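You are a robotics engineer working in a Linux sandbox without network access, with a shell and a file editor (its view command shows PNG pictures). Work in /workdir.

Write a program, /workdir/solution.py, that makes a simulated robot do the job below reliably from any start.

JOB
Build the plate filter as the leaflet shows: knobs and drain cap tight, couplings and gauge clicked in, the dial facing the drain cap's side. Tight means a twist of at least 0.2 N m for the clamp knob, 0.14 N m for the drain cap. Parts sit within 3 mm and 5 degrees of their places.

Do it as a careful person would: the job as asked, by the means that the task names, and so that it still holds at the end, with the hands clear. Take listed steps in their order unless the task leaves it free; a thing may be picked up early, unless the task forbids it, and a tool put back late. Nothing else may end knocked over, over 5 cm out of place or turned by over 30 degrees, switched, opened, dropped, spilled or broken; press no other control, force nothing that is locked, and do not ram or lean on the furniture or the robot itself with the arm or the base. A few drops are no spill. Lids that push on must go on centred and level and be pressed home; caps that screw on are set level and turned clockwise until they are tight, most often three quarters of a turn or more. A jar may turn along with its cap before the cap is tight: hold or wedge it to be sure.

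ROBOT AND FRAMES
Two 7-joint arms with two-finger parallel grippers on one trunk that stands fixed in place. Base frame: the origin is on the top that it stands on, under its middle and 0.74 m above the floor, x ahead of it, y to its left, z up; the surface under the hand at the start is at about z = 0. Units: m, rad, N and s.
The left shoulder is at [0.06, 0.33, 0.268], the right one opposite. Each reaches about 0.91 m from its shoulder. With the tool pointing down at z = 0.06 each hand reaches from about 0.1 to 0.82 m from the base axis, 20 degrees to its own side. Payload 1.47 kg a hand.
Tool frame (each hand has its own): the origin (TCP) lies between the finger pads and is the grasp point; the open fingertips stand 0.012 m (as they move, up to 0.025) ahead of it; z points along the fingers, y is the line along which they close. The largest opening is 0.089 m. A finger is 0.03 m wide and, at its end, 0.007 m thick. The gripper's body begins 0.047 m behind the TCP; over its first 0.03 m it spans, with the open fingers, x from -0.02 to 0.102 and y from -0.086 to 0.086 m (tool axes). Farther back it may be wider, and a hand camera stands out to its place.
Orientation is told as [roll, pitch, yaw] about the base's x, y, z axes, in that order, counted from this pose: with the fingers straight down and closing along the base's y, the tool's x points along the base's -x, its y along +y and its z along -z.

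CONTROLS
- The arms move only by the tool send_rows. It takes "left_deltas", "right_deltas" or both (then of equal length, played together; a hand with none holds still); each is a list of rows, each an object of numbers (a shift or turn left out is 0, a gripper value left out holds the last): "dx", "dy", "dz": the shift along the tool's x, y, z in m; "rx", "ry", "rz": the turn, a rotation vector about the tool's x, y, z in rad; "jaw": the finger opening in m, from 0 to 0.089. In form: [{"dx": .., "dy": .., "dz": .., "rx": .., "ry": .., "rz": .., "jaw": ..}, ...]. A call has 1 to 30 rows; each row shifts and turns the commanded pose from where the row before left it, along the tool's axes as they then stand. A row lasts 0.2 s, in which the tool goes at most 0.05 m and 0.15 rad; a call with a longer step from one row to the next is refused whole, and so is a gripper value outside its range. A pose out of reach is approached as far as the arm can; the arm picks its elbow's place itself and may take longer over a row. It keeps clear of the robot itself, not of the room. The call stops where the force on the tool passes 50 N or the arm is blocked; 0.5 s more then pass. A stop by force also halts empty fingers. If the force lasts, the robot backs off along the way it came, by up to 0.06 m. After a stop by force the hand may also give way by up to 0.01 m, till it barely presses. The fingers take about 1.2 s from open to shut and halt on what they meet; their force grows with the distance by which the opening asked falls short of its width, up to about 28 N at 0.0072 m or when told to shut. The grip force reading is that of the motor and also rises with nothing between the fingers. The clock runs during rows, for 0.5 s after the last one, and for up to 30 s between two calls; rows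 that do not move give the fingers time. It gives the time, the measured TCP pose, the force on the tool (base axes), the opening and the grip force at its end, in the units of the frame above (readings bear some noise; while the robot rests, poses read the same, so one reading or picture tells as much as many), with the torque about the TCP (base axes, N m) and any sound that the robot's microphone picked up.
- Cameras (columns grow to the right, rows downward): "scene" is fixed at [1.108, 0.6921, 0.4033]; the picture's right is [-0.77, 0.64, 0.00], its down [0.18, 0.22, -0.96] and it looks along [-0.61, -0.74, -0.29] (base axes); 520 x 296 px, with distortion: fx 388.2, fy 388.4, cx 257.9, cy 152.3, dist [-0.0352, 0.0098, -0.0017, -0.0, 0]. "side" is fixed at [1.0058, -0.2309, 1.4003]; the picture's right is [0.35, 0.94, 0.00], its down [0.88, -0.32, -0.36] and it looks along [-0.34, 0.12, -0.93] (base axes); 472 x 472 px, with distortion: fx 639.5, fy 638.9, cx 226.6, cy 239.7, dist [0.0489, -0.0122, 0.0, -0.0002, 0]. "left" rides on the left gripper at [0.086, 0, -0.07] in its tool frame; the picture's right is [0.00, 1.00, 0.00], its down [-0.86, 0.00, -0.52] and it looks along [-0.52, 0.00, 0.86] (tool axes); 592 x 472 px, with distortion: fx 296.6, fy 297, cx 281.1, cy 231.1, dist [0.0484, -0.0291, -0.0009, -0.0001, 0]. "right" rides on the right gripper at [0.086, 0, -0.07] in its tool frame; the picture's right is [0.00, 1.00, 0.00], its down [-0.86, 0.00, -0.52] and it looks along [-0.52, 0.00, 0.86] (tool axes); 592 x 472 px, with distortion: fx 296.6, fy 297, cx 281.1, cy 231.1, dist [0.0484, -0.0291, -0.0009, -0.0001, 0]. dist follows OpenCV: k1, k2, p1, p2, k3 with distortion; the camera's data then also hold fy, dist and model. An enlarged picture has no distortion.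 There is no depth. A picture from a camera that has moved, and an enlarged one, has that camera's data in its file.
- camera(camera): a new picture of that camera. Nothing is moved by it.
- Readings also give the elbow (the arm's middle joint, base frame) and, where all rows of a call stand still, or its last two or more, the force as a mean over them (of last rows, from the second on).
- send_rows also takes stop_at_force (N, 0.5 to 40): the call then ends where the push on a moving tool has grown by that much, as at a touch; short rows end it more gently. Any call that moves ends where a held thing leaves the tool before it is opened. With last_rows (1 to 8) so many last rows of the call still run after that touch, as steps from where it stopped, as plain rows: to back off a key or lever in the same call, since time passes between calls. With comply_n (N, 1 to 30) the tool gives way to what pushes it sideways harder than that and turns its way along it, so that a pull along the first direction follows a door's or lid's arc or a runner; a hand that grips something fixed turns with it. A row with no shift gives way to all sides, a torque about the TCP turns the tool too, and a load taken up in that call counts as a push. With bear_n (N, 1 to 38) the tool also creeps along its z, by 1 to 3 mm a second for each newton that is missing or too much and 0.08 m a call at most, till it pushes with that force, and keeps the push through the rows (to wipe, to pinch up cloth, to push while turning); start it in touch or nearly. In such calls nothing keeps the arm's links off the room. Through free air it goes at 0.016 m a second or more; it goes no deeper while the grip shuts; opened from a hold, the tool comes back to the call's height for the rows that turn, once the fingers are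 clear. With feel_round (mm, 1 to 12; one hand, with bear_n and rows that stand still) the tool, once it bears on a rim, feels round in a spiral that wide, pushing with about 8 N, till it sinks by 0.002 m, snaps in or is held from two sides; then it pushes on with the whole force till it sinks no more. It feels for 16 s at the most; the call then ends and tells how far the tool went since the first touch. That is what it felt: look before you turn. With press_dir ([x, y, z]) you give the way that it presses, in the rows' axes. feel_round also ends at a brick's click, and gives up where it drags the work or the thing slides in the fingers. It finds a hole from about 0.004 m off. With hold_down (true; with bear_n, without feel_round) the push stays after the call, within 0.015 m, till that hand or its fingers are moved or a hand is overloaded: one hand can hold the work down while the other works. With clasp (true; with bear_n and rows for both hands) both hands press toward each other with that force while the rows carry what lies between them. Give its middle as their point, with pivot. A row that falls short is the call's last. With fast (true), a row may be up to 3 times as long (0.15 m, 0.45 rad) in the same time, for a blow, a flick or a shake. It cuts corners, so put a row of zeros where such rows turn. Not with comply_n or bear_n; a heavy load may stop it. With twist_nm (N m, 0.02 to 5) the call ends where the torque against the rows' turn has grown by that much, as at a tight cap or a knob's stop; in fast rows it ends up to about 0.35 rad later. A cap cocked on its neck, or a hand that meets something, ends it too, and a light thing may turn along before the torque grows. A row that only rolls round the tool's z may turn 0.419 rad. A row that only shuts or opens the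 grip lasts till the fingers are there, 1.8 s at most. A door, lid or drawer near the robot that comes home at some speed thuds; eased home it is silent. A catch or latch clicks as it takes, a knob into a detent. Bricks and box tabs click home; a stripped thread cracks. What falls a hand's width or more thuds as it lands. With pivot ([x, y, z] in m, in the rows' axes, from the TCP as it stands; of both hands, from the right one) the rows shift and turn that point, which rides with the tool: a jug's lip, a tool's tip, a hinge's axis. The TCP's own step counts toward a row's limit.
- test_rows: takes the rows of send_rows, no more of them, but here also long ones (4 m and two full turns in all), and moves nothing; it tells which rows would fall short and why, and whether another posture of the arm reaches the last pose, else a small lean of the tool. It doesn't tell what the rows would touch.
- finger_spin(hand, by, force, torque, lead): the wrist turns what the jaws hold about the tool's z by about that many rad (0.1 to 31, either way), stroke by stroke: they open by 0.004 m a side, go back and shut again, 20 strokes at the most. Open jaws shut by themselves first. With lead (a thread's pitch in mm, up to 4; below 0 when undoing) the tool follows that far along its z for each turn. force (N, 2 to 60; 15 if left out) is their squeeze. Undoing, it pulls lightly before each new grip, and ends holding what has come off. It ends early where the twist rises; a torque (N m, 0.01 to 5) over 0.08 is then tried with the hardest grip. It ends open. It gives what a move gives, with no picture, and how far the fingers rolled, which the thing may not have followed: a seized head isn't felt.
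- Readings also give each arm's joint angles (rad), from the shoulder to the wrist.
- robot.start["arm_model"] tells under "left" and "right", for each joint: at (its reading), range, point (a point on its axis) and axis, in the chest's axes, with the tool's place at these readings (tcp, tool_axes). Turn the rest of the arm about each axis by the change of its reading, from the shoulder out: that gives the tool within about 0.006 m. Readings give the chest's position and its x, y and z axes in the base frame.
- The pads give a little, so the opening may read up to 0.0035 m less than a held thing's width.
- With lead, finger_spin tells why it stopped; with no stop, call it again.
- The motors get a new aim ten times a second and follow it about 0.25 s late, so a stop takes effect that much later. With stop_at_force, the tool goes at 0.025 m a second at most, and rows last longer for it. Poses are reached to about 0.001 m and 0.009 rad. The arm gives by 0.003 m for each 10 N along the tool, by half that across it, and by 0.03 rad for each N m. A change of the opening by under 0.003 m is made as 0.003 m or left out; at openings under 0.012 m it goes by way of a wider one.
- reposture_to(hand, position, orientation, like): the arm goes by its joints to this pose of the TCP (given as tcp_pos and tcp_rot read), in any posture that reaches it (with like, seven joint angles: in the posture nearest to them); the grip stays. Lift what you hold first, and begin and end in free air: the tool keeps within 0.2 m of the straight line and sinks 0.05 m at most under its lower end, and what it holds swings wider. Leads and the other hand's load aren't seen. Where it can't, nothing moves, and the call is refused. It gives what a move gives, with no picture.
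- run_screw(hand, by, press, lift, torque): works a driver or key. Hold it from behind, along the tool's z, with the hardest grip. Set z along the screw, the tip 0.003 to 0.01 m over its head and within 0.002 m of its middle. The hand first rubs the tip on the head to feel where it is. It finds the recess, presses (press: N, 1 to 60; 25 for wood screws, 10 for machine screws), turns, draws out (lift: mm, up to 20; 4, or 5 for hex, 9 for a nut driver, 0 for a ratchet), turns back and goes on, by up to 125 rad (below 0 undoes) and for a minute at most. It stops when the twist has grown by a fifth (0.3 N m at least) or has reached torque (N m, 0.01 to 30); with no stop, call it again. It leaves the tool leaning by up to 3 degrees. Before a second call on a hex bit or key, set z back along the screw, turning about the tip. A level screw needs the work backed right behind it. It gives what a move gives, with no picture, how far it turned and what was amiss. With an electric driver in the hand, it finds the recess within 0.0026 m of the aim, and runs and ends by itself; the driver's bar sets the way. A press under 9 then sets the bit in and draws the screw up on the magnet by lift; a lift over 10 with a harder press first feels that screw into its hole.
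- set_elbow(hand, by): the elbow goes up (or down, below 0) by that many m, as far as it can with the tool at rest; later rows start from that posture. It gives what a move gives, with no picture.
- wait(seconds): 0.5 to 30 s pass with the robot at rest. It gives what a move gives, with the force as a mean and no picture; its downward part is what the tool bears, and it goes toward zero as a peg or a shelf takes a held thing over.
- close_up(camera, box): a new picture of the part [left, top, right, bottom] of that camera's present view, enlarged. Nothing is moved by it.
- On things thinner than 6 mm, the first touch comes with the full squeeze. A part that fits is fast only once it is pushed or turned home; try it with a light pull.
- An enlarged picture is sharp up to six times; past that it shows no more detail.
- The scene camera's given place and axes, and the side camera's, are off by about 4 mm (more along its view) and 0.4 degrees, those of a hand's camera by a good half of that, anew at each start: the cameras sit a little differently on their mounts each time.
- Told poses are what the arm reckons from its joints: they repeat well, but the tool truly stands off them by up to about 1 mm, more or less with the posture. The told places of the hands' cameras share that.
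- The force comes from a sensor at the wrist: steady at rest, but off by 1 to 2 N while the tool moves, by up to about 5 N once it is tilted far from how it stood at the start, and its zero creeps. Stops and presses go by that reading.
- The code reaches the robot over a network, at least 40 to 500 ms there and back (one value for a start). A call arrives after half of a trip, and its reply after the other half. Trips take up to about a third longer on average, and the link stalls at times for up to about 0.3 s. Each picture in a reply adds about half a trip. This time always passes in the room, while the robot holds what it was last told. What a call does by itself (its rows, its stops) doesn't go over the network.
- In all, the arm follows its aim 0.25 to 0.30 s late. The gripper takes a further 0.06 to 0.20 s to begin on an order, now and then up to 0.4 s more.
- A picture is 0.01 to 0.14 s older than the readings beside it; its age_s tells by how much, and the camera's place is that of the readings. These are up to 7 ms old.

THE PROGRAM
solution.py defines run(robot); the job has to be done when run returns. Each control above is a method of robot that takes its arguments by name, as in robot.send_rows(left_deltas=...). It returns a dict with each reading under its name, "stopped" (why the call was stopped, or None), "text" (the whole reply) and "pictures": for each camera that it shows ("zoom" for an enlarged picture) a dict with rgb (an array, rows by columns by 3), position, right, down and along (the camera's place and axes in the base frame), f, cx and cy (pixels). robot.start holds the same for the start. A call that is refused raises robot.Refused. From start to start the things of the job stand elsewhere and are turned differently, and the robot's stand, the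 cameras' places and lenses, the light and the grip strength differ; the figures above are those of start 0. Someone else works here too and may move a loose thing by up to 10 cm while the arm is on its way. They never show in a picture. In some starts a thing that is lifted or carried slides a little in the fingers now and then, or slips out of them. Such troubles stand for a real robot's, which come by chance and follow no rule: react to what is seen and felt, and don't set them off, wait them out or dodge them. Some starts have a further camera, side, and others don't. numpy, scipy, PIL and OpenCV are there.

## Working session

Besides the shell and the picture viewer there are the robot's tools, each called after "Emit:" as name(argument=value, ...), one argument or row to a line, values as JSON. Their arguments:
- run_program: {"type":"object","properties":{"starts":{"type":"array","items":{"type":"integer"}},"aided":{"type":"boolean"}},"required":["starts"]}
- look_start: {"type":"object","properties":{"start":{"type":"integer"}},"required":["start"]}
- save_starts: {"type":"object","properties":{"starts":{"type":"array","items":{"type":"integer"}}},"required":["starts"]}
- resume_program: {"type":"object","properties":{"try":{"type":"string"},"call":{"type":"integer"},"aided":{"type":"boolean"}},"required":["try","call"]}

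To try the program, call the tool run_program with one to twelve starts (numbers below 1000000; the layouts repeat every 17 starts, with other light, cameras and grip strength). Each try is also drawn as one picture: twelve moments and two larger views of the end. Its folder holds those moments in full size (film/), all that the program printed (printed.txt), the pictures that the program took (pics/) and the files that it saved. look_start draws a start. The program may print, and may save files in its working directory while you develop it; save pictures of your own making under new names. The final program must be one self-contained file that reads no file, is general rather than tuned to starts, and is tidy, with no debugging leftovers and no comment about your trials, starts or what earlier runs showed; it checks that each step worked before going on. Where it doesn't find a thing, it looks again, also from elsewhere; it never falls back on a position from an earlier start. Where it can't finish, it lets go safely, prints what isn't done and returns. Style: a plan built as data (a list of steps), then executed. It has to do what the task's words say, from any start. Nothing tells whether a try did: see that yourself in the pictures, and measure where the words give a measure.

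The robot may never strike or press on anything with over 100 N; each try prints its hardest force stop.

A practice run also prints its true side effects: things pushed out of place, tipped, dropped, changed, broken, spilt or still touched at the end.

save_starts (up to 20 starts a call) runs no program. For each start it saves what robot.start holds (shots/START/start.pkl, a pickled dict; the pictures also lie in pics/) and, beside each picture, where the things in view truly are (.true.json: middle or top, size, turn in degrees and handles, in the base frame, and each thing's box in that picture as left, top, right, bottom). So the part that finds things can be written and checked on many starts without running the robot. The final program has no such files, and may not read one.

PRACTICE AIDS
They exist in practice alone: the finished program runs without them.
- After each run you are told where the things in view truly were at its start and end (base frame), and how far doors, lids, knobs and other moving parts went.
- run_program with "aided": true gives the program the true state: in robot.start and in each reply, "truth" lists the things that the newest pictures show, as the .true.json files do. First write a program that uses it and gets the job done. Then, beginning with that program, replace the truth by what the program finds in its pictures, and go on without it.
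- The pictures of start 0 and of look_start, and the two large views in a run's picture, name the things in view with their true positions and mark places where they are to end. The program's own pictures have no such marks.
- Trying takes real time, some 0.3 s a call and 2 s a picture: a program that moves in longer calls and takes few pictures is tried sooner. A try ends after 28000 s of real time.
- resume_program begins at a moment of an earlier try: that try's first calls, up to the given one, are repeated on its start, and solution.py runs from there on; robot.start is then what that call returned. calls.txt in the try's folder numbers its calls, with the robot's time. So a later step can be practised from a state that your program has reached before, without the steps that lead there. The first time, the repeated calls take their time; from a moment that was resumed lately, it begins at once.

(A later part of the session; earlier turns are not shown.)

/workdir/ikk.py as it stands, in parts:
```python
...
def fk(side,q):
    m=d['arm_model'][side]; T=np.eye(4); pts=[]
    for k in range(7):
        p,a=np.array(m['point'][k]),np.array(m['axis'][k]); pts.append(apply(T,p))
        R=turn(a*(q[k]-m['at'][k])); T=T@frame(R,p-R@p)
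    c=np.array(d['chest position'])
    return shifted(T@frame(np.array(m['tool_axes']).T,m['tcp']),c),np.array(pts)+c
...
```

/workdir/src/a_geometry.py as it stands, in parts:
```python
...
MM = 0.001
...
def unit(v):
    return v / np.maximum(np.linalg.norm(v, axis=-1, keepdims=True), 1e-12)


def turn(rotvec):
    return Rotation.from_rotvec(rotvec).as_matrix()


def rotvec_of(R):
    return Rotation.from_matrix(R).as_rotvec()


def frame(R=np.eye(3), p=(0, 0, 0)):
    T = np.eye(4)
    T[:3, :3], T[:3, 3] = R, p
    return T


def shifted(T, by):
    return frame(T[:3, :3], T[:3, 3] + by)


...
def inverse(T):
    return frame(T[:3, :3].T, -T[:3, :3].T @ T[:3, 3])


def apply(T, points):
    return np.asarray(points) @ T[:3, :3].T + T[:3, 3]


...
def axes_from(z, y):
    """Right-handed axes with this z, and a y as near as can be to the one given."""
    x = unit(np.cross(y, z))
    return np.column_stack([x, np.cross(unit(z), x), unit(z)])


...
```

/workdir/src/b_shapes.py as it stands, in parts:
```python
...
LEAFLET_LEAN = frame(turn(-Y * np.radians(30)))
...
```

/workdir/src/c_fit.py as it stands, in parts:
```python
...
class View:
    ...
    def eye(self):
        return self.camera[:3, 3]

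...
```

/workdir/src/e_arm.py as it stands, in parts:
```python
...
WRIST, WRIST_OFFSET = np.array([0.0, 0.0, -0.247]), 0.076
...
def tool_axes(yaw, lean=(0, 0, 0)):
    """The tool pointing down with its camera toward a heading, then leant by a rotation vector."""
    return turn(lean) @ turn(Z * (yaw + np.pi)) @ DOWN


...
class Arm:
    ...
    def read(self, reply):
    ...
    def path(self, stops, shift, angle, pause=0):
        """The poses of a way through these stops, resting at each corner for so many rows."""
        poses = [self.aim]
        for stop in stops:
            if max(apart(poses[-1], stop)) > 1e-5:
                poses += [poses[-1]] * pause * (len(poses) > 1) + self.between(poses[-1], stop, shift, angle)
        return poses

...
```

View /tmp/m.png

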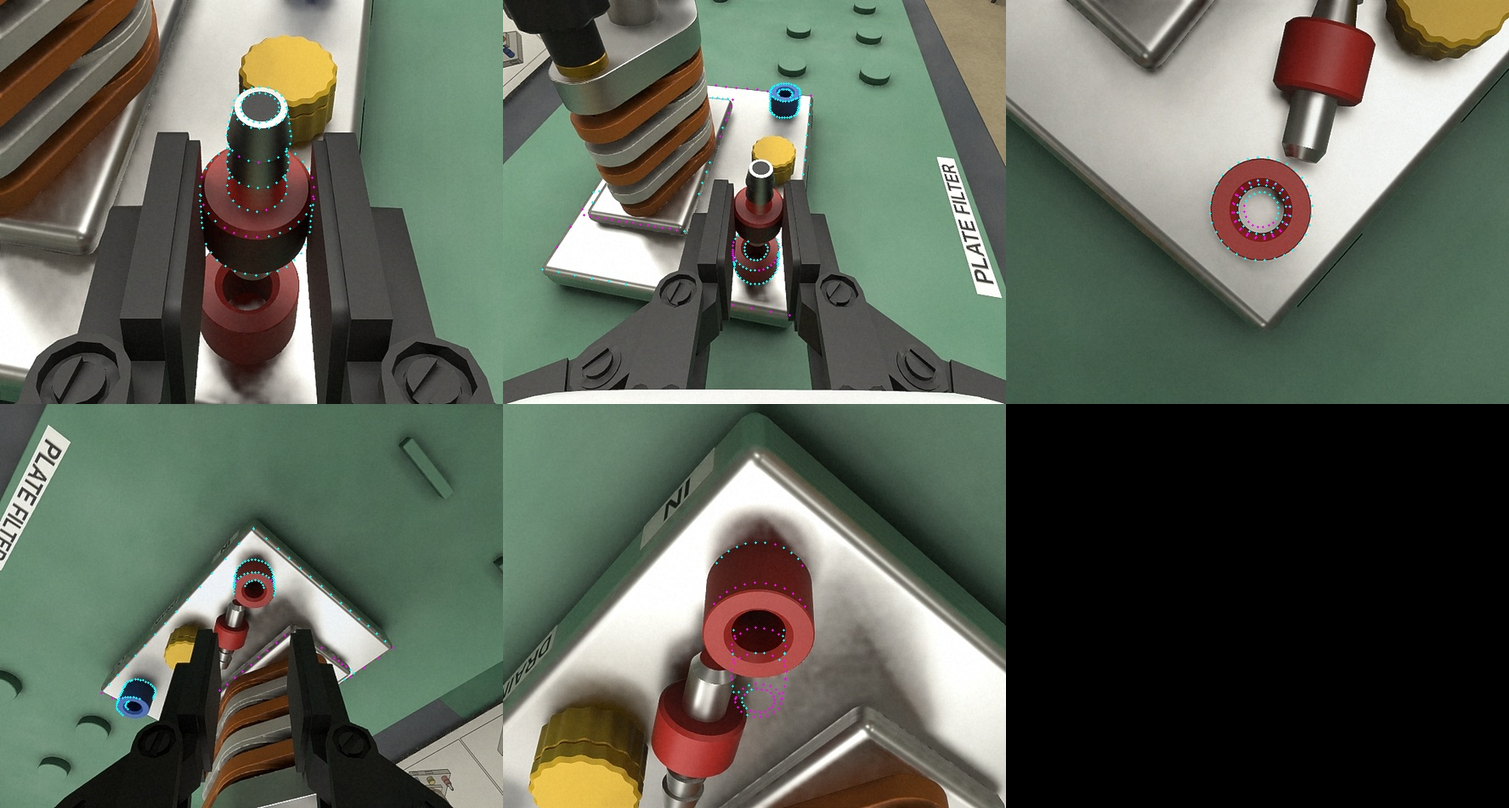

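```bash
cd /workdir && for s in 1 2 3 5 6 7 9 10 11 12 13 14; do echo "=== $s"; grep -E "leant|MISSED|TEST|DETOUR|recover|TROUBLE|heard: [^s]" runs/034_start$s/dbg.txt | grep -v "fingers' way" | cut -c1-330; grep -m1 "hardest press" runs/034_start$s/dbg.txt | cut -c1-330; done
```

```text
=== 1
 492   818 1023 DETOUR knob (435.4 150.3 16.3|t75.5 y-250.4) pick l(437.4 178.2 43.6|y-1.435 l0.220,0.273) c0.32 r0.8 o44 put l(414.2 63.2 44.6|y-2.443 l0.157,-0.187) c0.09 r1.3 o36 g1.65 cpu8.2
 498   834 1042 DETOUR knob (435.9 150.9 16.0|t75.1 y-249.8) pick l(438.1 178.7 43.4|y-1.434 l0.225,0.284) c0.29 r1.0 o44 put l(412.0 65.0 44.6|y-2.094 l0.212,-0.122) c0.09 r1.2 o36 g1.65 cpu7.6
 514   869 1074 DETOUR knob (398.9 40.7 16.7|t75.6 y68.2) pick l(415.0 68.8 37.5|y-2.095 l-0.464,0.264) c0.16 r2.1 o44 put l(399.3 1.3 45.1|y-2.356 l0.555,-0.555) c0.27 r0.8 o36 g1.00 cpu2.5
 520   878 1084 DETOUR knob (396.6 41.6 16.1|t75.1 y67.3) pick l(414.7 65.9 44.1|y1.207 l-0.141,0.328) c0.12 r-1.4 o44 put l(417.8 75.2 44.5|y-2.094 l-0.907,0.524) c0.74 r2.4 o36 g2.05 cpu2.6
 830  1502 1899 DETOUR red coupling (389.3 -49.9 18.9|t92.7 y-28.4) pick r(402.6 -56.7 38.5|y2.654 l0.014,0.047) c0.15 r-1.9 o35 put r(411.7 -8.2 38.7|y-1.047 l-0.009,0.015) c0.92 r1.9 o27 g0.15 cpu6.0
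 836  1517 1915 DETOUR red coupling (390.3 -49.7 18.2|t90.4 y-28.9) pick r(402.8 -56.3 38.4|y2.636 l-0.005,0.010) c0.07 r-1.8 o35 put r(411.7 -8.2 38.7|y-1.047 l-0.009,0.015) c0.92 r1.9 o27 g0.15 cpu3.7
=== 2
=== 3
 346   494  641 TROUBLE Slipped('the fine pad slipped out of the fingers')
 815  1318 1723 MISSED left (330.0 470.0 370.0|y-0.600 l-0.000,-0.000) by [0.006  0.0163] (325.7 465.8 370.2|y-0.585 l0.005,-0.001) [ 0.578 -0.831 -0.613  2.138 -0.45   1.717 -0.52 ] clock: 1318.1 | left_tcp_pos: [0.3257, 0.4658, 0.3702] | left_tcp_rot: [-0.005, -0.002, 2.557] | left_ft_force: [0.7, 0.3, 0.3] | left_mean force: 
 937  1529 2062 DETOUR gauge (321.3 308.9 7.1|t89.5 y-67.0) pick r(342.8 259.6 34.3|y1.973 l-0.015,0.016) c0.34 r-0.8 o55 put r(402.5 5.8 43.1|y-1.047 l-0.000,-0.000) c0.22 r2.0 o47 g0.70 cpu2.1
=== 5
 259   322  461 TROUBLE Slipped('the fine pad slipped out of the fingers')
 886  1254 1749 send1 {'bear_n': 9.0, 'feel_round': 3.0, 'press_dir': ''} r(568.9 -165.2 64.3|y1.737 l1.304,0.197) r-2.48 q3 0.5 e0.42 F[ 1.  -1.2  7.4] T-0.03 w20.0 ['the right tool went since the first touch: [-0.0004, -0.0028, -0.0028]', 'the right upper arm leant on something, up to 8 N']
=== 6
 260   320  468 TROUBLE Trouble('the fingers missed the fine pad')
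 275   339  487 TROUBLE Slipped('the fine pad slipped out of the fingers')
=== 7
 802  1161 1577 DETOUR red coupling (440.1 44.3 14.6|t88.2 y89.7) pick l(440.6 68.2 34.5|y-0.005 l0.031,0.020) c0.08 r-0.8 o64 put l(407.5 -1.2 37.6|y0.262 l-0.005,0.019) c0.08 r-1.1 o56 g1.50 cpu4.8
 805  1171 1583 MISSED right (330.0 -470.0 370.0|y0.600 l-0.000,-0.000) by [0.006  0.0156] (335.8 -471.3 371.0|y0.615 l0.001,0.006) [ 0.225 -0.644 -0.461  2.124 -0.271  1.614 -0.777] clock: 1171.0 | left_tcp_pos: [0.3326, 0.4704, 0.3715] | left_tcp_rot: [0.002, -0.002, 2.541] | left_ft_force: [-0.1, 0.1, -0.2] | left_mean force:
 813  1182 1596 DETOUR red coupling (444.3 43.4 17.3|t90.3 y-269.9) pick l(453.2 64.5 40.3|y1.572 l-0.006,0.369) c0.64 r-2.0 o27 put l(408.2 -4.9 43.1|y1.047 l0.009,0.015) c0.08 r-1.8 o27 g0.90 cpu3.9
=== 9
 894  1471 1961 DETOUR gauge (395.8 214.7 22.3|t100.8 y-145.6) pick r(348.3 183.7 30.9|y0.613 l-0.007,-0.237) c0.12 r0.8 o55 put r(406.1 2.9 35.6|y-1.257 l-0.000,-0.000) c0.12 r2.2 o47 g0.00 cpu2.0
 901  1480 1972 DETOUR gauge (392.5 214.8 20.8|t99.3 y-144.6) pick r(346.3 182.4 31.0|y0.620 l0.067,-0.152) c0.22 r0.6 o55 put r(406.1 2.9 35.6|y-1.257 l-0.000,-0.000) c0.12 r2.2 o47 g0.00 cpu1.7
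=== 10
 125   193  290 TROUBLE Trouble('the fingers missed the coarse pad')
 243   380  473 TROUBLE Slipped('the feed plate slipped out of the fingers')
 338   522  632 TROUBLE Slipped('the drain plate slipped out of the fingers')
 405   626  744 TROUBLE Slipped('the fine pad slipped out of the fingers')
 432   668  789 TROUBLE Slipped('the feed plate slipped out of the fingers')
 810  1362 1629 TROUBLE Trouble('the knob is not on its rod')
=== 11
 856  1207 1715 TROUBLE Trouble('the red coupling did not stay in its seat')
 947  1277 1785 TROUBLE Hopeless('no red coupling is to be seen')
=== 12
  41    55   51 send3  l(532.0 326.9 272.1|y-1.575 l-0.351,0.001) r1.85 q3 0.1 e0.56 F[-0.1  0.3 -0.3] T0.0 w88.7 ['the left upper arm leant on something, up to 12 N']
 777  1304 1777 DETOUR red coupling (408.6 256.8 15.0|t94.7 y-23.2) pick l(435.8 244.8 35.5|y-0.420 l0.026,0.079) c0.26 r-0.0 o35 put l(411.5 7.9 41.2|y-1.047 l-0.009,0.015) c0.08 r0.2 o27 g0.70 cpu5.2
 783  1316 1791 DETOUR red coupling (409.3 254.1 18.2|t91.6 y-23.1) pick l(435.6 243.0 37.8|y-0.402 l0.004,0.028) c0.18 r0.1 o35 put l(411.5 7.9 38.7|y-1.047 l-0.009,0.015) c0.08 r0.2 o27 g0.35 cpu4.0
=== 13
 863  1283 1797 send3  l(617.6 -9.4 91.0|y0.255 l-0.067,0.251) r-0.60 q3 -0.3 e0.38 F[0.4 0.6 0.1] T0.02 w34.8 ['the left upper arm leant on something, up to 54 N', 'hardest press of base, trunk or arm so far: 54 N', 'stops so far: 1', 'stopped in row 3 (left hand): the arm was blocked (upper arm on something outside)']
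 863  1283 1797 MISSED left (626.4 -8.8 75.6|y0.260 l-0.067,0.270) by [0.0177 0.0201] (617.6 -9.4 91.0|y0.255 l-0.067,0.251) [ 0.628  1.019 -0.311  0.894  0.431  1.475  0.599] clock: 1283.0 | left_tcp_pos: [0.6176, -0.0094, 0.091] | left_tcp_rot: [0.002, -0.26, -2.887] | left_ft_force: [0.4, 0.6, 0.1] | left_ft_torque: [-0.1, 0.
 863  1283 1797 TROUBLE Trouble('the left hand did not get to where it was sent')
 922  1359 1914 DETOUR gauge (382.8 262.3 17.8|t88.8 y-0.9) pick l(436.3 261.3 39.3|y-0.505 l0.005,-0.021) c0.59 r0.1 o55 put l(411.1 2.3 36.6|y0.559 l-0.000,-0.000) c0.08 r-1.4 o47 g0.90 cpu1.7
 928  1368 1924 DETOUR gauge (382.8 263.3 17.8|t90.4 y-0.5) pick l(436.9 262.8 37.7|y-0.497 l0.003,0.008) c0.66 r0.1 o55 put l(411.1 2.3 36.6|y0.559 l-0.000,-0.000) c0.08 r-1.4 o47 g0.90 cpu1.5
 933  1378 1934 TROUBLE Slipped('the gauge slipped out of the fingers')
 962  1411 1965 DETOUR gauge (385.2 257.2 17.9|t90.1 y3.1) pick l(422.1 259.1 31.7|y-1.517 l0.010,0.002) c0.13 r1.1 o89 put l(409.1 -13.1 30.2|y0.314 l-0.000,-0.000) c0.08 r-1.2 o81 g2.00 cpu1.6
 968  1420 1975 DETOUR gauge (385.2 257.5 17.5|t90.8 y3.2) pick l(422.3 259.5 30.9|y-1.515 l0.008,0.014) c0.10 r1.2 o89 put l(409.1 -13.1 30.2|y0.314 l-0.000,-0.000) c0.08 r-1.2 o81 g2.00 cpu1.5
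 863  1283 1797 send3  l(617.6 -9.4 91.0|y0.255 l-0.067,0.251) r-0.60 q3 -0.3 e0.38 F[0.4 0.6 0.1] T0.02 w34.8 ['the left upper arm leant on something, up to 54 N', 'hardest press of base, trunk or arm so far: 54 N', 'stops so far: 1', 'stopped in row 3 (left hand): the arm was blocked (upper arm on something outside)']
=== 14
 825  1140 1564 TROUBLE Trouble('the knob is not on its rod')
 954  1361 1884 DETOUR red coupling (721.9 176.8 10.5|t90.2 y-86.9) pick l(723.5 155.8 35.1|y1.625 l0.002,0.020) c0.95 r-1.9 o35 put l(400.8 -61.1 41.8|y-1.571 l-0.000,-0.329) c0.12 r0.2 o27 g0.70 cpu2.6
 964  1376 1898 DETOUR red coupling (723.1 174.9 9.5|t89.8 y-87.8) pick l(724.4 154.0 34.3|y1.610 l-0.005,0.020) c1.15 r-1.8 o35 put l(400.8 -61.1 41.8|y-1.571 l-0.000,-0.329) c0.12 r0.2 o27 g0.70 cpu2.5
```

```bash
cd /workdir && cat ikk.py off.py; ls runs/034_start13 | head -50; sed -n 860,866p runs/034_start13/calls.txt | cut -c1-400; grep -h leaflet runs/034_start{5,12,13}/dbg.txt; python -c "
import pickle,numpy as np
d=pickle.load(open('shots/0/start.pkl','rb'))
for k,v in d['arm_model']['left'].items(): print(k,np.round(v,4).tolist())"; cat src/a_geometry.py
```

```text
exec(open('/workdir/dev.py').read())
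from scipy.optimize import least_squares
d=pickle.load(open('/workdir/shots/0/start.pkl','rb'))
def fk(side,q):
    m=d['arm_model'][side]; T=np.eye(4); pts=[]
    for k in range(7):
        p,a=np.array(m['point'][k]),np.array(m['axis'][k]); pts.append(apply(T,p))
        R=turn(a*(q[k]-m['at'][k])); T=T@frame(R,p-R@p)
    c=np.array(d['chest position'])
    return shifted(T@frame(np.array(m['tool_axes']).T,m['tcp']),c),np.array(pts)+c
def ik(side,T,q3,q0=None):
    m=d['arm_model'][side]
    def f(q):
        e=inverse(fk(side,q)[0])@T; return np.r_[e[:3,3]*5,rotvec_of(e[:3,:3]),q[2]-q3]
    lo,hi=np.array(m['range']).T
    return min((least_squares(f,np.clip([q1,0.3,q3,1.5,q5,1,q7],lo+.01,hi-.01),bounds=(lo,hi)) for q1 in(-1,1) for q5 in (-1.5,0,1.5) for q7 in(-2,0,2)),key=lambda r:r.cost)
if __name__=='__main__':
  np.set_printoptions(precision=3,suppress=True)
  print(d['arm_model']['right'])
  st=pickle.load(open('/workdir/runs/027_start0/step17.pkl','rb')); L=st['leaflet']@LEAFLET_LEAN
  print('leaflet top corners',apply(L,[(0,-.21,.297),(0,.21,.297)]))
  T=frame(tool_axes(1.747,(1.03,0.189,0)),(0.5695,-0.1615,0.0741))
  for q3 in (1.2,0.6,0,-0.6):
    r=ik('right',T,q3); print(q3,r.cost,r.x); print(fk('right',r.x)[1][[1,3,5]])
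exec(open('/workdir/dev.py').read())
np.set_printoptions(precision=3,suppress=True,linewidth=200)
class FakeRobot:
    def __init__(s,n): s.start=pickle.load(open(f'/workdir/shots/{n}/start.pkl','rb'))
def bench_at(state,n=0):
    st=pickle.load(open('/workdir/runs/'+state,'rb')); b=Bench(FakeRobot(n))
    b.base,b.mat,b.leaflet=st['base'],st['mat'],st['leaflet']
    b.loose,b.built=([Part(KINDS[n],p,s) for n,p,s in st[key]] for key in('loose','built'))
    for a,d in zip(b.arms,st['arms']): vars(a).update(d); a.pose=a.aim=a.parking; a.roll_bias=0
    return b
def fp(T): return '(%.1f %.1f %.1f|t%.1f y%.1f)'%(*(T[:3,3]*1000),np.degrees(tilt_of(T)),np.degrees(np.arctan2(T[1,1],T[0,1]))-90)
def ft(T):
    yaw,lean=yaw_and_lean(T[:3,:3]); return '(%.1f %.1f %.1f|y%.2f l%.2f,%.2f)'%(*(T[:3,3]*1000),yaw,*lean[:2])
def fh(h): return '%s%s c%.2f g%.2f r%.1f o%.0f'%(h.arm.side[0],ft(h.tool),h.cost,h.grip.cost,h.arm.roll_at(h.tool),h.opening*1000)
def fr(r): return r and ('ROUTE ' if r.final else 'DETOUR ')+r.part.kind.name+fp(r.part.pose)+' pick '+fh(r.pick)+' put '+fh(r.put)+' to '+fp(r.seat)+' cost %.2f'%r.cost
calls.txt
dbg.txt
film
film.png
fits
pics
printed.txt
solution.py
step00.pkl
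step01.pkl
step02.pkl
step03.pkl
step04.pkl
step05.pkl
step06.pkl
step07.pkl
step08.pkl
step09.pkl
step10.pkl
step11.pkl
step12.pkl
step13.pkl
step14.pkl
step15.pkl
step16.pkl
step17.pkl
step18.pkl
step19.pkl
step20.pkl
step21.pkl
step22.pkl
stock0092.pkl
stock0962.pkl
860 1275.0 s test_rows
861 1278.9 s send_rows
862 1279.0 s close_up
863 1283.0 s send_rows
864 1284.2 s send_rows
865 1285.6 s send_rows
866 1286.2 s test_rows
  83    77   85 leaflet (322.2 -96.6 0.0|t0.0 y0.1) cpu3.1
  80    96  101 leaflet (309.8 30.7 0.0|t0.0 y10.4) cpu3.2
  92    94   95 leaflet (304.7 31.5 0.0|t0.0 y9.0) cpu3.1
at [0.6877, -0.2325, -0.2412, 2.1576, -0.0586, 1.2106, -2.669]
range [[-3.0543, 3.0543], [-2.0246, 2.0595], [-3.0543, 3.0543], [-0.0524, 3.159], [-3.0543, 3.0543], [-1.6581, 3.1067], [-3.0543, 3.0543]]
point [[0.06, 0.33, 0.0], [0.06, 0.33, 0.0], [0.0078, 0.3728, 0.2852], [0.0541, 0.3511, 0.2969], [0.3657, 0.1965, 0.2486], [0.3657, 0.1965, 0.2486], [0.4334, 0.1619, 0.1516]]
axis [[0.0, 0.0, -1.0], [0.6347, 0.7728, 0.0], [0.1781, -0.1462, -0.9731], [0.4367, 0.8979, -0.055], [-0.8329, 0.4267, 0.3524], [0.4559, 0.89, -0.0001], [0.0, 0.0001, 1.0]]
import itertools
from dataclasses import dataclass, replace
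from functools import cached_property

import cv2
import numpy as np
from scipy.spatial import KDTree
from scipy.spatial.distance import cdist
from scipy.spatial.transform import Rotation

MM = 0.001
X, Y, Z = np.eye(3)


# ---------------------------------------------------------------- geometry

def unit(v):
    return v / np.maximum(np.linalg.norm(v, axis=-1, keepdims=True), 1e-12)


def turn(rotvec):
    return Rotation.from_rotvec(rotvec).as_matrix()


def rotvec_of(R):
    return Rotation.from_matrix(R).as_rotvec()


def frame(R=np.eye(3), p=(0, 0, 0)):
    T = np.eye(4)
    T[:3, :3], T[:3, 3] = R, p
    return T


def shifted(T, by):
    return frame(T[:3, :3], T[:3, 3] + by)


def raised(T, by):
    return shifted(T, Z * by)


def spun(T, angle):
    """A pose turned about its own z."""
    return T @ frame(turn(Z * angle))


def inverse(T):
    return frame(T[:3, :3].T, -T[:3, :3].T @ T[:3, 3])


def apply(T, points):
    return np.asarray(points) @ T[:3, :3].T + T[:3, 3]


def heading(angle):
    return np.array([np.cos(angle), np.sin(angle), 0.0])


def wrapped(angle):
    return (angle + np.pi) % (2 * np.pi) - np.pi


def angle_between(a, b):
    return float(np.arccos(np.clip(unit(a) @ unit(b), -1, 1)))


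def swing(a, b):
    """The shortest rotation that takes direction a to direction b."""
    return turn(unit(np.cross(a, b)) * angle_between(a, b))


def axes_from(z, y):
    """Right-handed axes with this z, and a y as near as can be to the one given."""
    x = unit(np.cross(y, z))
    return np.column_stack([x, np.cross(unit(z), x), unit(z)])


def flat_distance(a, b):
    return float(np.hypot(a[0] - b[0], a[1] - b[1]))


def spread(count, whole=2 * np.pi):
    return np.arange(count) * whole / countTraceback (most recent call last):
  File "<string>", line 4, in <module>
    for k,v in d['arm_model']['left'].items(): print(k,np.round(v,4).tolist())
                                                       ~~~~~~~~^^^^^
    return _wrapfunc(a, 'round', decimals=decimals, out=out)
    return _wrapit(obj, method, *args, **kwds)
    result = getattr(arr, method)(*args, **kwds)
numpy._core._exceptions._UFuncOutputCastingError: Cannot cast ufunc 'multiply' output from dtype('float64') to dtype('bool') with casting rule 'same_kind'
```

View /workdir/runs/034_start13/film.png

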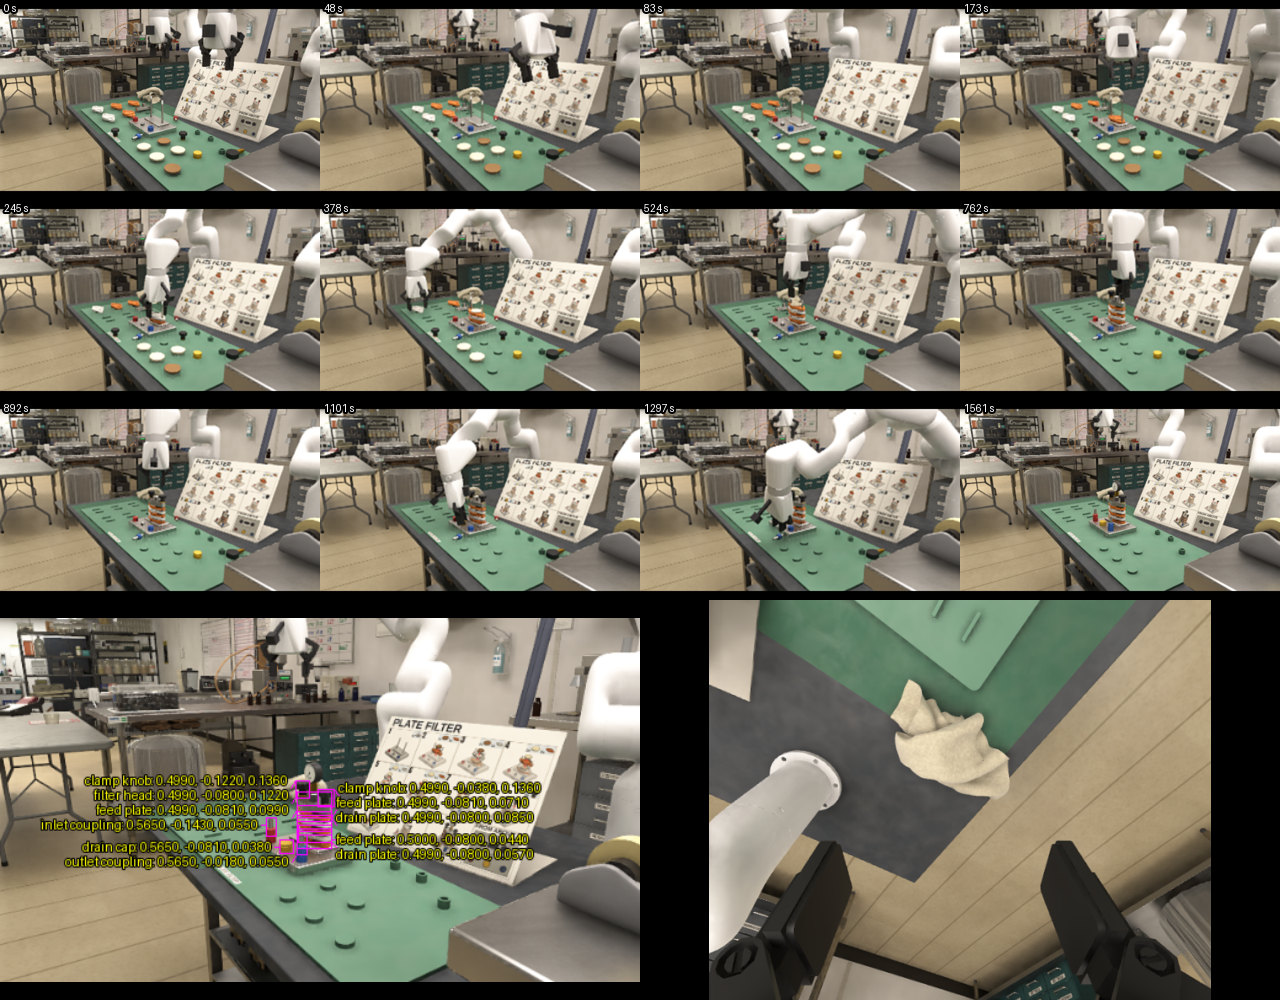

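```bash
cd /workdir && grep -v calibrate runs/034_start12/dbg.txt | head -12 | cut -c1-250; sed -n 34,44p runs/034_start12/calls.txt; echo; grep -B8 -A3 "leant" runs/034_start13/dbg.txt | cut -c1-220;  grep -B6 -A3 "leant" runs/034_start5/dbg.txt | cut -c1-220; ls runs/034_start13/film; grep -l leant runs/*/dbg.txt runs/*/printed.txt
```

```text
   0     0    0 === STEP 0 bench surveyed
   5    10    9 find_base (503.3 124.1 9.1|t0.1 y-0.2) 0.8863548196782474
  29    40   37 mount [3.3 0.6 1.5] [-0.36  0.1   0.3 ] [1.378  1.3303 1.2887]
  41    55   51 send3  l(532.0 326.9 272.1|y-1.575 l-0.351,0.001) r1.85 q3 0.1 e0.56 F[-0.1  0.3 -0.3] T0.0 w88.7 ['the left upper arm leant on something, up to 12 N']
  58    76   68  REPOSTURE trouble_with q3 -0.16 
  72    89   82 mount [-2.  -1.3  0.2] [-0.1  -0.03  0.25] [1.5694 1.4216 1.3736]
  80    96  101 leaflet (309.8 30.7 0.0|t0.0 y10.4) cpu3.2
  80    96  250 stock cpu26.5 MISSING ['knob', 'blue coupling'] feed plate 0.89 (534.9 -216.9 15.2|t1.2 y-0.0); drain plate 0.82 (635.2 -216.9 14.1|t1.1 y0.1); feed plate 0.77 (434.2 -216.6 13.9|t1.9 y-0.2); fine pad 0.77 (565.3 349.7 15.8|t2.6 y2.0)
 111   155  304 stock cpu9.9 MISSING [] feed plate 0.89 (534.9 -216.9 15.2|t1.2 y-0.0); drain plate 0.82 (635.2 -216.9 14.1|t1.1 y0.1); feed plate 0.77 (434.2 -216.6 13.9|t1.9 y-0.2); fine pad 0.77 (565.3 349.7 15.8|t2.6 y2.0); drain plate 0.76 (635.
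 111   155  304 === STEP 1 layer 1: feed plate on the rods
 111   155  304 ROUTE feed plate (534.8 -71.3 12.3|t0.1 y-0.2) pick l(534.9 -71.3 35.4|y-1.575 l0.002,0.001) c0.11 r0.8 o71 put l(499.9 118.4 60.8|y-1.572 l-0.000,-0.000) c0.24 r1.0 o63 g0.00 cpu0.1
 116   176  316 REPOSTURE trouble_with q3 -0.18 
34 50.1 s close_up
35 50.6 s close_up
36 51.1 s test_rows
37 52.6 s send_rows
38 52.9 s close_up
39 53.4 s close_up
40 53.9 s test_rows
41 55.4 s send_rows
42 55.7 s close_up
43 56.2 s close_up
44 56.7 s test_rows

 850  1260 1776  send1  r(564.9 -142.7 82.9|y-0.884 l0.002,-0.004) r0.94 q3 -0.7 e0.50 F[-0.9 -0.1 19.1] T-0.01 w12.3 ['heard: snap']
 851  1261 1779 PUSH (True, np.float64(-0.0007879107495423338))
 853  1263 1781 === STEP 19 blue coupling in its port
 853  1263 1782 ROUTE blue coupling (600.4 -17.7 16.2|t88.8 y9.8) pick l(627.5 -13.2 38.8|y0.167 l-0.037,0.238) c1.30 r-0.7 o35 put l(568.5 2.2 64.2|y-1.746 l-1.289,0.228) c0.96 r2.3 o27 g0.45 cpu0.5
 862  1279 1794 examine blue coupling 0.43 (599.0 -15.1 17.6|t87.6 y12.4) d [-1.6  3.5  1.8] nv 2
 862  1279 1794 examine blue coupling 0.52 (599.0 -16.0 19.1|t90.9 y14.9) d [ 0.1 -0.   0.4] nv 2
 862  1279 1794 polished blue coupling 0.52 (599.0 -16.0 19.1|t90.9 y14.9) cpu0.2
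 862  1279 1795 ROUTE blue coupling (599.0 -16.0 19.1|t90.9 y14.9) pick l(626.4 -8.8 40.6|y0.260 l-0.067,0.270) c1.32 r-0.5 o35 put l(568.5 2.2 64.2|y-1.746 l-1.289,0.228) c0.96 r2.3 o27 g0.45 cpu0.3
 863  1283 1797 send3  l(617.6 -9.4 91.0|y0.255 l-0.067,0.251) r-0.60 q3 -0.3 e0.38 F[0.4 0.6 0.1] T0.02 w34.8 ['the left upper arm leant on something, up to 54 N', 'hardest press of base, trunk or arm so far: 54 N', 'st
 863  1283 1797 MISSED left (626.4 -8.8 75.6|y0.260 l-0.067,0.270) by [0.0177 0.0201] (617.6 -9.4 91.0|y0.255 l-0.067,0.251) [ 0.628  1.019 -0.311  0.894  0.431  1.475  0.599] clock: 1283.0 | left_tcp_pos: [0.6176, -0.00
 863  1283 1797 TROUBLE Trouble('the left hand did not get to where it was sent')
 865  1286 1799 ROUTE blue coupling (599.0 -16.0 19.1|t90.9 y14.9) pick l(626.4 -8.8 40.6|y0.260 l-0.067,0.270) c1.32 r-0.6 o35 put l(568.5 2.2 64.2|y-1.746 l-1.289,0.228) c0.96 r2.3 o27 g0.45 cpu0.4
 870  1222 1669 send9 {'stop_at_force': 4.5} r(625.2 -20.9 38.4|y0.158 l-0.039,0.273) r0.26 q3 -0.1 e0.35 F[-0.4  0.2 -0.1] T0.04 w34.7 
 871  1224 1672 send1  r(625.3 -21.0 38.4|y0.158 l-0.040,0.273) r0.26 q3 -0.1 e0.35 F[-0.3  0.1 -0.2] T0.05 w20.0 
 877  1232 1683 check_load 0.80 (567.0 -143.1 51.6|t0.4 y-80.1) d [ 0.5 -0.1  0.2] rot [-0.   0.2  0. ]
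 878  1232 1684 check_base 0.70 (500.2 -79.2 6.6|t0.0 y0.1) d [-0.3  0.7 -1.4] rot [-0.   0.   0.1]
 884  1235 1693 settled [-1.46 -0.12 -0.57] 0.0027 q3 0.44
 885  1237 1697 send8 {'stop_at_force': 3.5} r(569.3 -162.2 68.0|y1.747 l1.288,0.224) r-2.46 q3 0.4 e0.42 F[-0.1  0.  -0.9] T0.01 w20.0 ['stopped in row 6 (right hand): FORCE']
 886  1254 1749 send1 {'bear_n': 9.0, 'feel_round': 3.0, 'press_dir': ''} r(568.9 -165.2 64.3|y1.737 l1.304,0.197) r-2.48 q3 0.5 e0.42 F[ 1.  -1.2  7.4] T-0.03 w20.0 ['the right tool went since the first touch: [-0.0004,
 894  1263 1758 sight red coupling 0.70 (566.5 -141.6 37.9|t3.4 y-79.9) d [0.1 2.2 1. ] nv 1
 894  1263 1758 === STEP 18 red coupling clicked in
 898  1269 1763 check_base 0.69 (500.4 -80.7 7.5|t0.0 y0.3) d [ 0.2 -1.5 -0.5] rot [ 0.  -0.   0.2]
00_0s.png
01_48s.png
02_83s.png
03_173s.png
04_245s.png
05_378s.png
06_524s.png
07_762s.png
08_892s.png
09_1101s.png
10_1297s.png
11_1561s.png
runs/027_start0/dbg.txt
runs/029_start0/dbg.txt
runs/030_start0/dbg.txt
runs/032_start3/dbg.txt
runs/034_start12/dbg.txt
runs/034_start13/dbg.txt
runs/034_start5/dbg.txt
```

```bash
cd /workdir && cat > up.py <<'EOF'
exec(open('/workdir/ikk.py').read())
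import re
np.set_printoptions(precision=3,suppress=True,linewidth=200)
def frames(side,q):
    m=d['arm_model'][side]; T=np.eye(4); out=[]
    for k in range(7):
        p,a=np.array(m['point'][k]),np.array(m['axis'][k])
        R=turn(a*(q[k]-m['at'][k])); T=T@frame(R,p-R@p); out.append(T)
    c=np.array(d['chest position'])
    S=np.array(m['point'][1]); ax2=np.array(m['axis'][1]); up=-np.array(m['axis'][2])
    if up[2]<0: up=-up
    side_=np.cross(up,unit(np.cross(ax2,up)))
    L=frame(axes_from(up,ax2),S)
    return shifted(out[1]@L,c)
def ik1(side,T,q3,ez):
    m=d['arm_model'][side]; lo,hi=np.array(m['range']).T
    def f(q):
        P,pts=fk(side,q); e=inverse(P)@T; return np.r_[e[:3,3]*5,rotvec_of(e[:3,:3]),q[2]-q3]
    S=np.array(m['point'][0]); w=apply(T,WRIST)-S; q1=np.sign(m['axis'][0][2])*np.arctan2(w[1],w[0])
    best=None
    for q7 in (0,2,-2):
        for q5 in (0,1.2,-1.2):
            r=least_squares(f,[q1-q3,0.5,q3,1.5,q5,1,q7],bounds=(lo,hi),max_nfev=40)
            if r.cost<1e-6 and abs(fk(side,r.x)[1][3,2]-ez)<0.02: return r.x
    return None
rows=[]
import sys
for run in sorted(glob.glob('runs/03[234]_start*')):
    try: st=pickle.load(open(sorted(glob.glob(run+'/step*.pkl'))[-1],'rb'))
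    except Exception: continue
    if st['leaflet'] is None: continue
    L=st['leaflet']@LEAFLET_LEAN; edge=apply(L,[(0,y,.297) for y in np.linspace(-.21,.21,43)])
    last=None
    for line in open(run+'/dbg.txt'):
        m=re.search(r' ([lr])\((\S+) (\S+) (\S+)\|y(\S+) l(\S+),(\S+)\) r\S+ q3 (\S+) e(\S+)',line)
        if not m: continue
        side={'l':'left','r':'right'}[m[1]]; v=list(map(float,m.groups()[1:])); ev='leant' in line
        if v[7]>0.47 and not ev and not run.endswith(('t12','t13')): continue
        if last is not None and np.abs(np.array(v[:3])-last).max()<25 and not ev: continue
        last=np.array(v[:3])
        T=frame(tool_axes(v[3],(v[4],v[5],0)),np.array(v[:3])*MM); q=ik1(side,T,v[6],v[7])
        if q is None:
            if ev: print('noik',line[:150])
            continue
        e=apply(inverse(frames(side,q)),edge); rows.append((run,side,ev,q,e))
        if ev:
            k=np.argmin(np.hypot(e[:,0],e[:,1])+np.maximum(-e[:,2],0)); print(run,side,q,'nearest',e[k]*1000,re.search('up to \d+ N',line)[0])
pickle.dump(rows,open('/tmp/up.pkl','wb')); print(len(rows))
for s in('left','right'): print(np.round(d['arm_model'][s]['axis'],2).tolist(), frames(s,np.zeros(7)))
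EOF
time python up.py 2>&1 | grep -v Warn
```

```text
  k=np.argmin(np.hypot(e[:,0],e[:,1])+np.maximum(-e[:,2],0)); print(run,side,q,'nearest',e[k]*1000,re.search('up to \d+ N',line)[0])
{'at': [1.42454, -0.47735, -0.86184, 2.14484, -0.36634, 1.33745, -2.43124], 'range': [[-3.05433, 3.05433], [-2.02458, 2.05949], [-3.05433, 3.05433], [-0.05236, 3.15905], [-3.05433, 3.05433], [-1.65806, 3.10669], [-3.05433, 3.05433]], 'point': [[0.06, -0.33, 0.0], [0.06, -0.33, 0.0], [0.0404, -0.4632, 0.2603], [0.0842, -0.439, 0.276], [0.3677, -0.2319, 0.2672], [0.3677, -0.2319, 0.2672], [0.4253, -0.1823, 0.1702]], 'axis': [[0.0, 0.0, 1.0], [-0.9893, 0.1458, 0.0], [-0.067, -0.4546, 0.8882], [-0.5458, 0.7619, 0.3488], [0.7377, 0.6343, -0.2311], [-0.6519, 0.7583, 0.0002], [0.0, 0.0003, -1.0]], 'slides': [False, False, False, False, False, False, False], 'tcp': [0.4253, -0.1823, 0.0204], 'tool_axes': [[-1.0, 0.0002, 0.0], [0.0002, 1.0, 0.0003], [0.0, 0.0003, -1.0]]}
leaflet top corners [[ 0.193 -0.348  0.257]
 [ 0.161  0.07   0.257]]
1.2 7.821677174833274e-31 [-1.012  1.266  1.2    1.884 -0.136  0.867 -1.714]
[[ 0.06  -0.33   0.268]
 [ 0.253 -0.546  0.338]
 [ 0.533 -0.38   0.207]]
0.6 3.496831709184285e-30 [-0.327  1.351  0.6    0.912 -2.711 -1.29   1.122]
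[[ 0.06  -0.33   0.268]
 [ 0.349 -0.397  0.29 ]
 [ 0.678 -0.376  0.169]]
0 3.920410064469619e-31 [-0.043  0.66   0.     1.806  1.069  1.298 -2.45 ]
[[ 0.06  -0.33   0.268]
 [ 0.281 -0.34   0.467]
 [ 0.555 -0.352  0.248]]
-0.6 1.830928726460726e-30 [ 0.436  0.763 -0.6    1.783  1.351  1.583 -2.539]
[[ 0.06  -0.33   0.268]
 [ 0.285 -0.258  0.45 ]
 [ 0.56  -0.349  0.252]]
runs/032_start3 right [-0.555  1.005  0.8    1.781  0.806  0.975 -2.318] nearest [ 33.488 126.601  32.96 ] up to 28 N
runs/034_start12 left [-0.255  0.013  0.1    1.921  0.361  1.284 -1.847] nearest [  33.634 -132.092  -10.152] up to 12 N
runs/034_start13 left [ 0.624  1.017 -0.3    0.897  0.422  1.471  0.602] nearest [ 71.888 -54.413  96.075] up to 54 N
runs/034_start5 right [-0.527  0.895  0.5    1.758  0.912  1.252 -2.47 ] nearest [62.688 77.485 61.26 ] up to 8 N
235
[[0.0, 0.0, -1.0], [0.63, 0.77, 0.0], [0.18, -0.15, -0.97], [0.44, 0.9, -0.06], [-0.83, 0.43, 0.35], [0.46, 0.89, -0.0], [0.0, 0.0, 1.0]] [[ 1.    -0.    -0.     0.06 ]
 [ 0.     1.    -0.     0.33 ]
 [ 0.     0.     1.     0.268]
 [ 0.     0.     0.     1.   ]]
[[0.0, 0.0, 1.0], [-0.99, 0.15, 0.0], [-0.07, -0.45, 0.89], [-0.55, 0.76, 0.35], [0.74, 0.63, -0.23], [-0.65, 0.76, 0.0], [0.0, 0.0, -1.0]] [[ 1.     0.    -0.     0.06 ]
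 [-0.     1.     0.    -0.33 ]
 [ 0.    -0.     1.     0.268]
 [ 0.     0.     0.     1.   ]]
real	0m4.754s
user	0m4.719s
sys	0m0.104s
```

```bash
cd /workdir && ls runs/034_start12/film | head -4; python - <<'EOF'
from PIL import Image
a=Image.open('/workdir/runs/034_start13/film/10_1297s.png'); b=Image.open('/workdir/runs/034_start12/pics/000_side.png') if __import__('os').path.exists('/workdir/runs/034_start12/pics/000_side.png') else Image.open('/workdir/start0/pics/000_side.png')
print(a.size,b.size)
W=Image.new('RGB',(a.size[0]*2+b.size[0],max(a.size[1]*2,b.size[1]))); W.paste(a.resize((a.size[0]*2,a.size[1]*2),Image.LANCZOS),(0,0)); W.paste(b,(a.size[0]*2,0)); W.save('/tmp/m.png')
EOF
```

```text
00_0s.png
01_50s.png
02_87s.png
03_186s.png
(640, 400) (472, 472)
```

View /tmp/m.png

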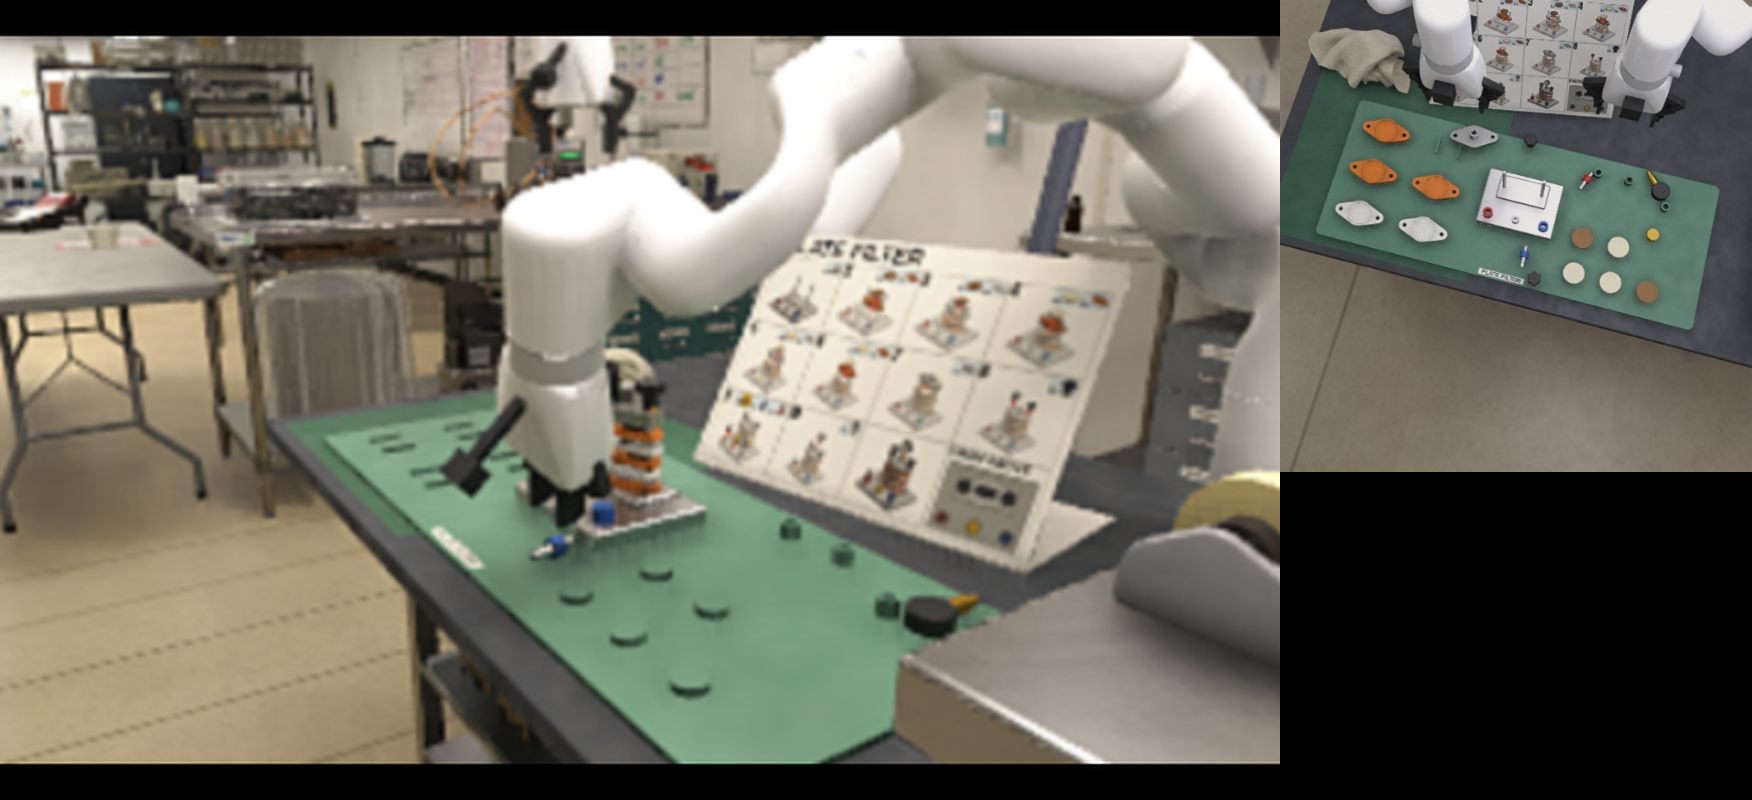

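```bash
cd /workdir && cat > up2.py <<'EOF'
import pickle,numpy as np
np.set_printoptions(precision=2,suppress=True,linewidth=200)
rows=pickle.load(open('/tmp/up.pkl','rb'))
tri=np.array([(0,y,z) for z in np.linspace(0,200,41) for y in np.linspace(0,75*(1-z/200),12)])
out=[]
for run,side,ev,q,e in rows:
    e=e*1000*(1,-1 if side=='left' else 1,1); D=np.linalg.norm(e[:,None]-tri,axis=2).min(1); k=D.argmin(); out.append((D[k],run[5:],side,ev,q[:3],e[k]))
for o in sorted(out,key=lambda o:o[0])[:45]: print('%.0f'%o[0],*o[1:])
EOF
python up2.py
```

```text
63 034_start12 left False [-0.43  0.85  0.3 ] [ 14.57 135.9    0.58]
64 034_start5 right False [ 0.51  1.13 -0.1 ] [ 61.57 -18.15 104.33]
67 034_start5 right True [-0.53  0.9   0.5 ] [59.53 86.12 57.32]
67 034_start12 left True [-0.26  0.01  0.1 ] [ 33.63 132.09 -10.15]
68 034_start13 left False [-0.12  0.89  0.4 ] [ 40.09 121.21  32.55]
69 032_start3 right True [-0.56  1.    0.8 ] [ 33.49 126.6   32.96]
69 032_start7 right False [-0.73  0.76  0.7 ] [ 49.54 113.97  32.25]
71 034_start5 right False [-0.43  0.86  0.4 ] [66.3  78.23 61.08]
71 034_start12 left False [-0.92 -1.11  1.4 ] [-34.04 124.53  44.89]
73 032_start3 right False [-0.49  0.7   0.6 ] [ 47.78 123.54  26.26]
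73 034_start13 left True [ 0.62  1.02 -0.3 ] [71.89 54.41 96.07]
75 034_start3 right False [-0.    0.82  0.1 ] [68.41 87.12 57.72]
76 034_start5 right False [-0.49  0.66  0.4 ] [ 66.04 100.89  37.75]
76 034_start11 right False [-0.44  0.86  0.4 ] [ 57.34 109.79  49.91]
78 034_start12 left False [-0.03  0.08  0.4 ] [ 62.79 121.29  -5.33]
78 034_start11 right False [ 0.44  1.02 -0.2 ] [ 78.27  12.49 107.47]
78 034_start12 left False [-0.03  0.09  0.4 ] [ 63.1  121.14  -5.22]
80 034_start2 left False [0.66 0.88 0.3 ] [78.02 62.44 77.55]
81 034_start12 left False [ 0.38  0.93 -0.2 ] [71.71 86.04 78.35]
81 034_start12 left False [ 0.02  0.32 -0.2 ] [ 67.69 118.2   11.33]
81 034_start2 right False [ 0.32  0.75 -0.2 ] [ 68.88 102.08  50.05]
82 034_start7 right False [-0.41  0.64  0.3 ] [76.97 89.04 43.71]
83 034_start13 left False [ 0.47  0.87 -0.1 ] [78.81 72.09 77.14]
83 033_start2 right False [ 0.39  0.77 -0.3 ] [73.17 95.83 56.24]
83 034_start12 left False [ 0.05  0.37 -0.4 ] [ 70.62 115.97  15.71]
84 034_start12 left False [0.07 0.08 0.3 ] [ 74.4  114.56  -4.78]
85 034_start2 left False [0.44 0.65 0.2 ] [80.97 84.66 47.71]
85 034_start3 right False [0.46 0.86 0.3 ] [85.38 37.97 82.89]
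86 034_start3 right False [0.1  0.66 0.2 ] [83.19 77.49 51.73]
86 032_start1 left False [0.11 0.75 0.3 ] [ 71.36 106.38  52.15]
86 033_start2 right False [ 1.34  0.96 -0.4 ] [ 84.15 -17.93 101.47]
86 034_start11 right False [0.34 0.94 0.2 ] [86.05 25.48 98.89]
87 034_start13 left False [0.16 0.36 0.1 ] [ 80.7  102.35  19.27]
87 034_start9 right False [0.41 0.85 0.  ] [86.86 -6.27 82.39]
87 034_start2 right False [ 1.21  0.93 -0.2 ] [ 87.23  -1.69 100.29]
88 033_start3 right False [ 0.19  0.75 -0.1 ] [86.18 68.46 65.21]
88 034_start9 right False [ 0.75  0.92 -0.3 ] [ 79.1  -38.42  86.39]
88 034_start1 left False [0.14 0.66 0.1 ] [ 77.88 101.33  47.53]
89 034_start12 left False [ 0.22  0.64 -0.3 ] [ 78.93 101.79  45.73]
89 034_start12 left False [ 0.32  0.75 -0.6 ] [80.81 92.12 60.56]
89 034_start12 left False [0.14 0.2  0.4 ] [ 82.17 109.07   5.88]
90 034_start12 left False [ 0.44  0.79 -0.3 ] [85.2  79.54 71.39]
90 034_start13 left False [ 0.34  0.65 -0.2 ] [85.65 85.75 51.67]
91 032_start1 right False [-0.32  0.72  0.6 ] [ 45.76 148.68  26.36]
91 034_start13 left False [ 0.64  0.81 -0.3 ] [90.41 52.47 80.2 ]
```

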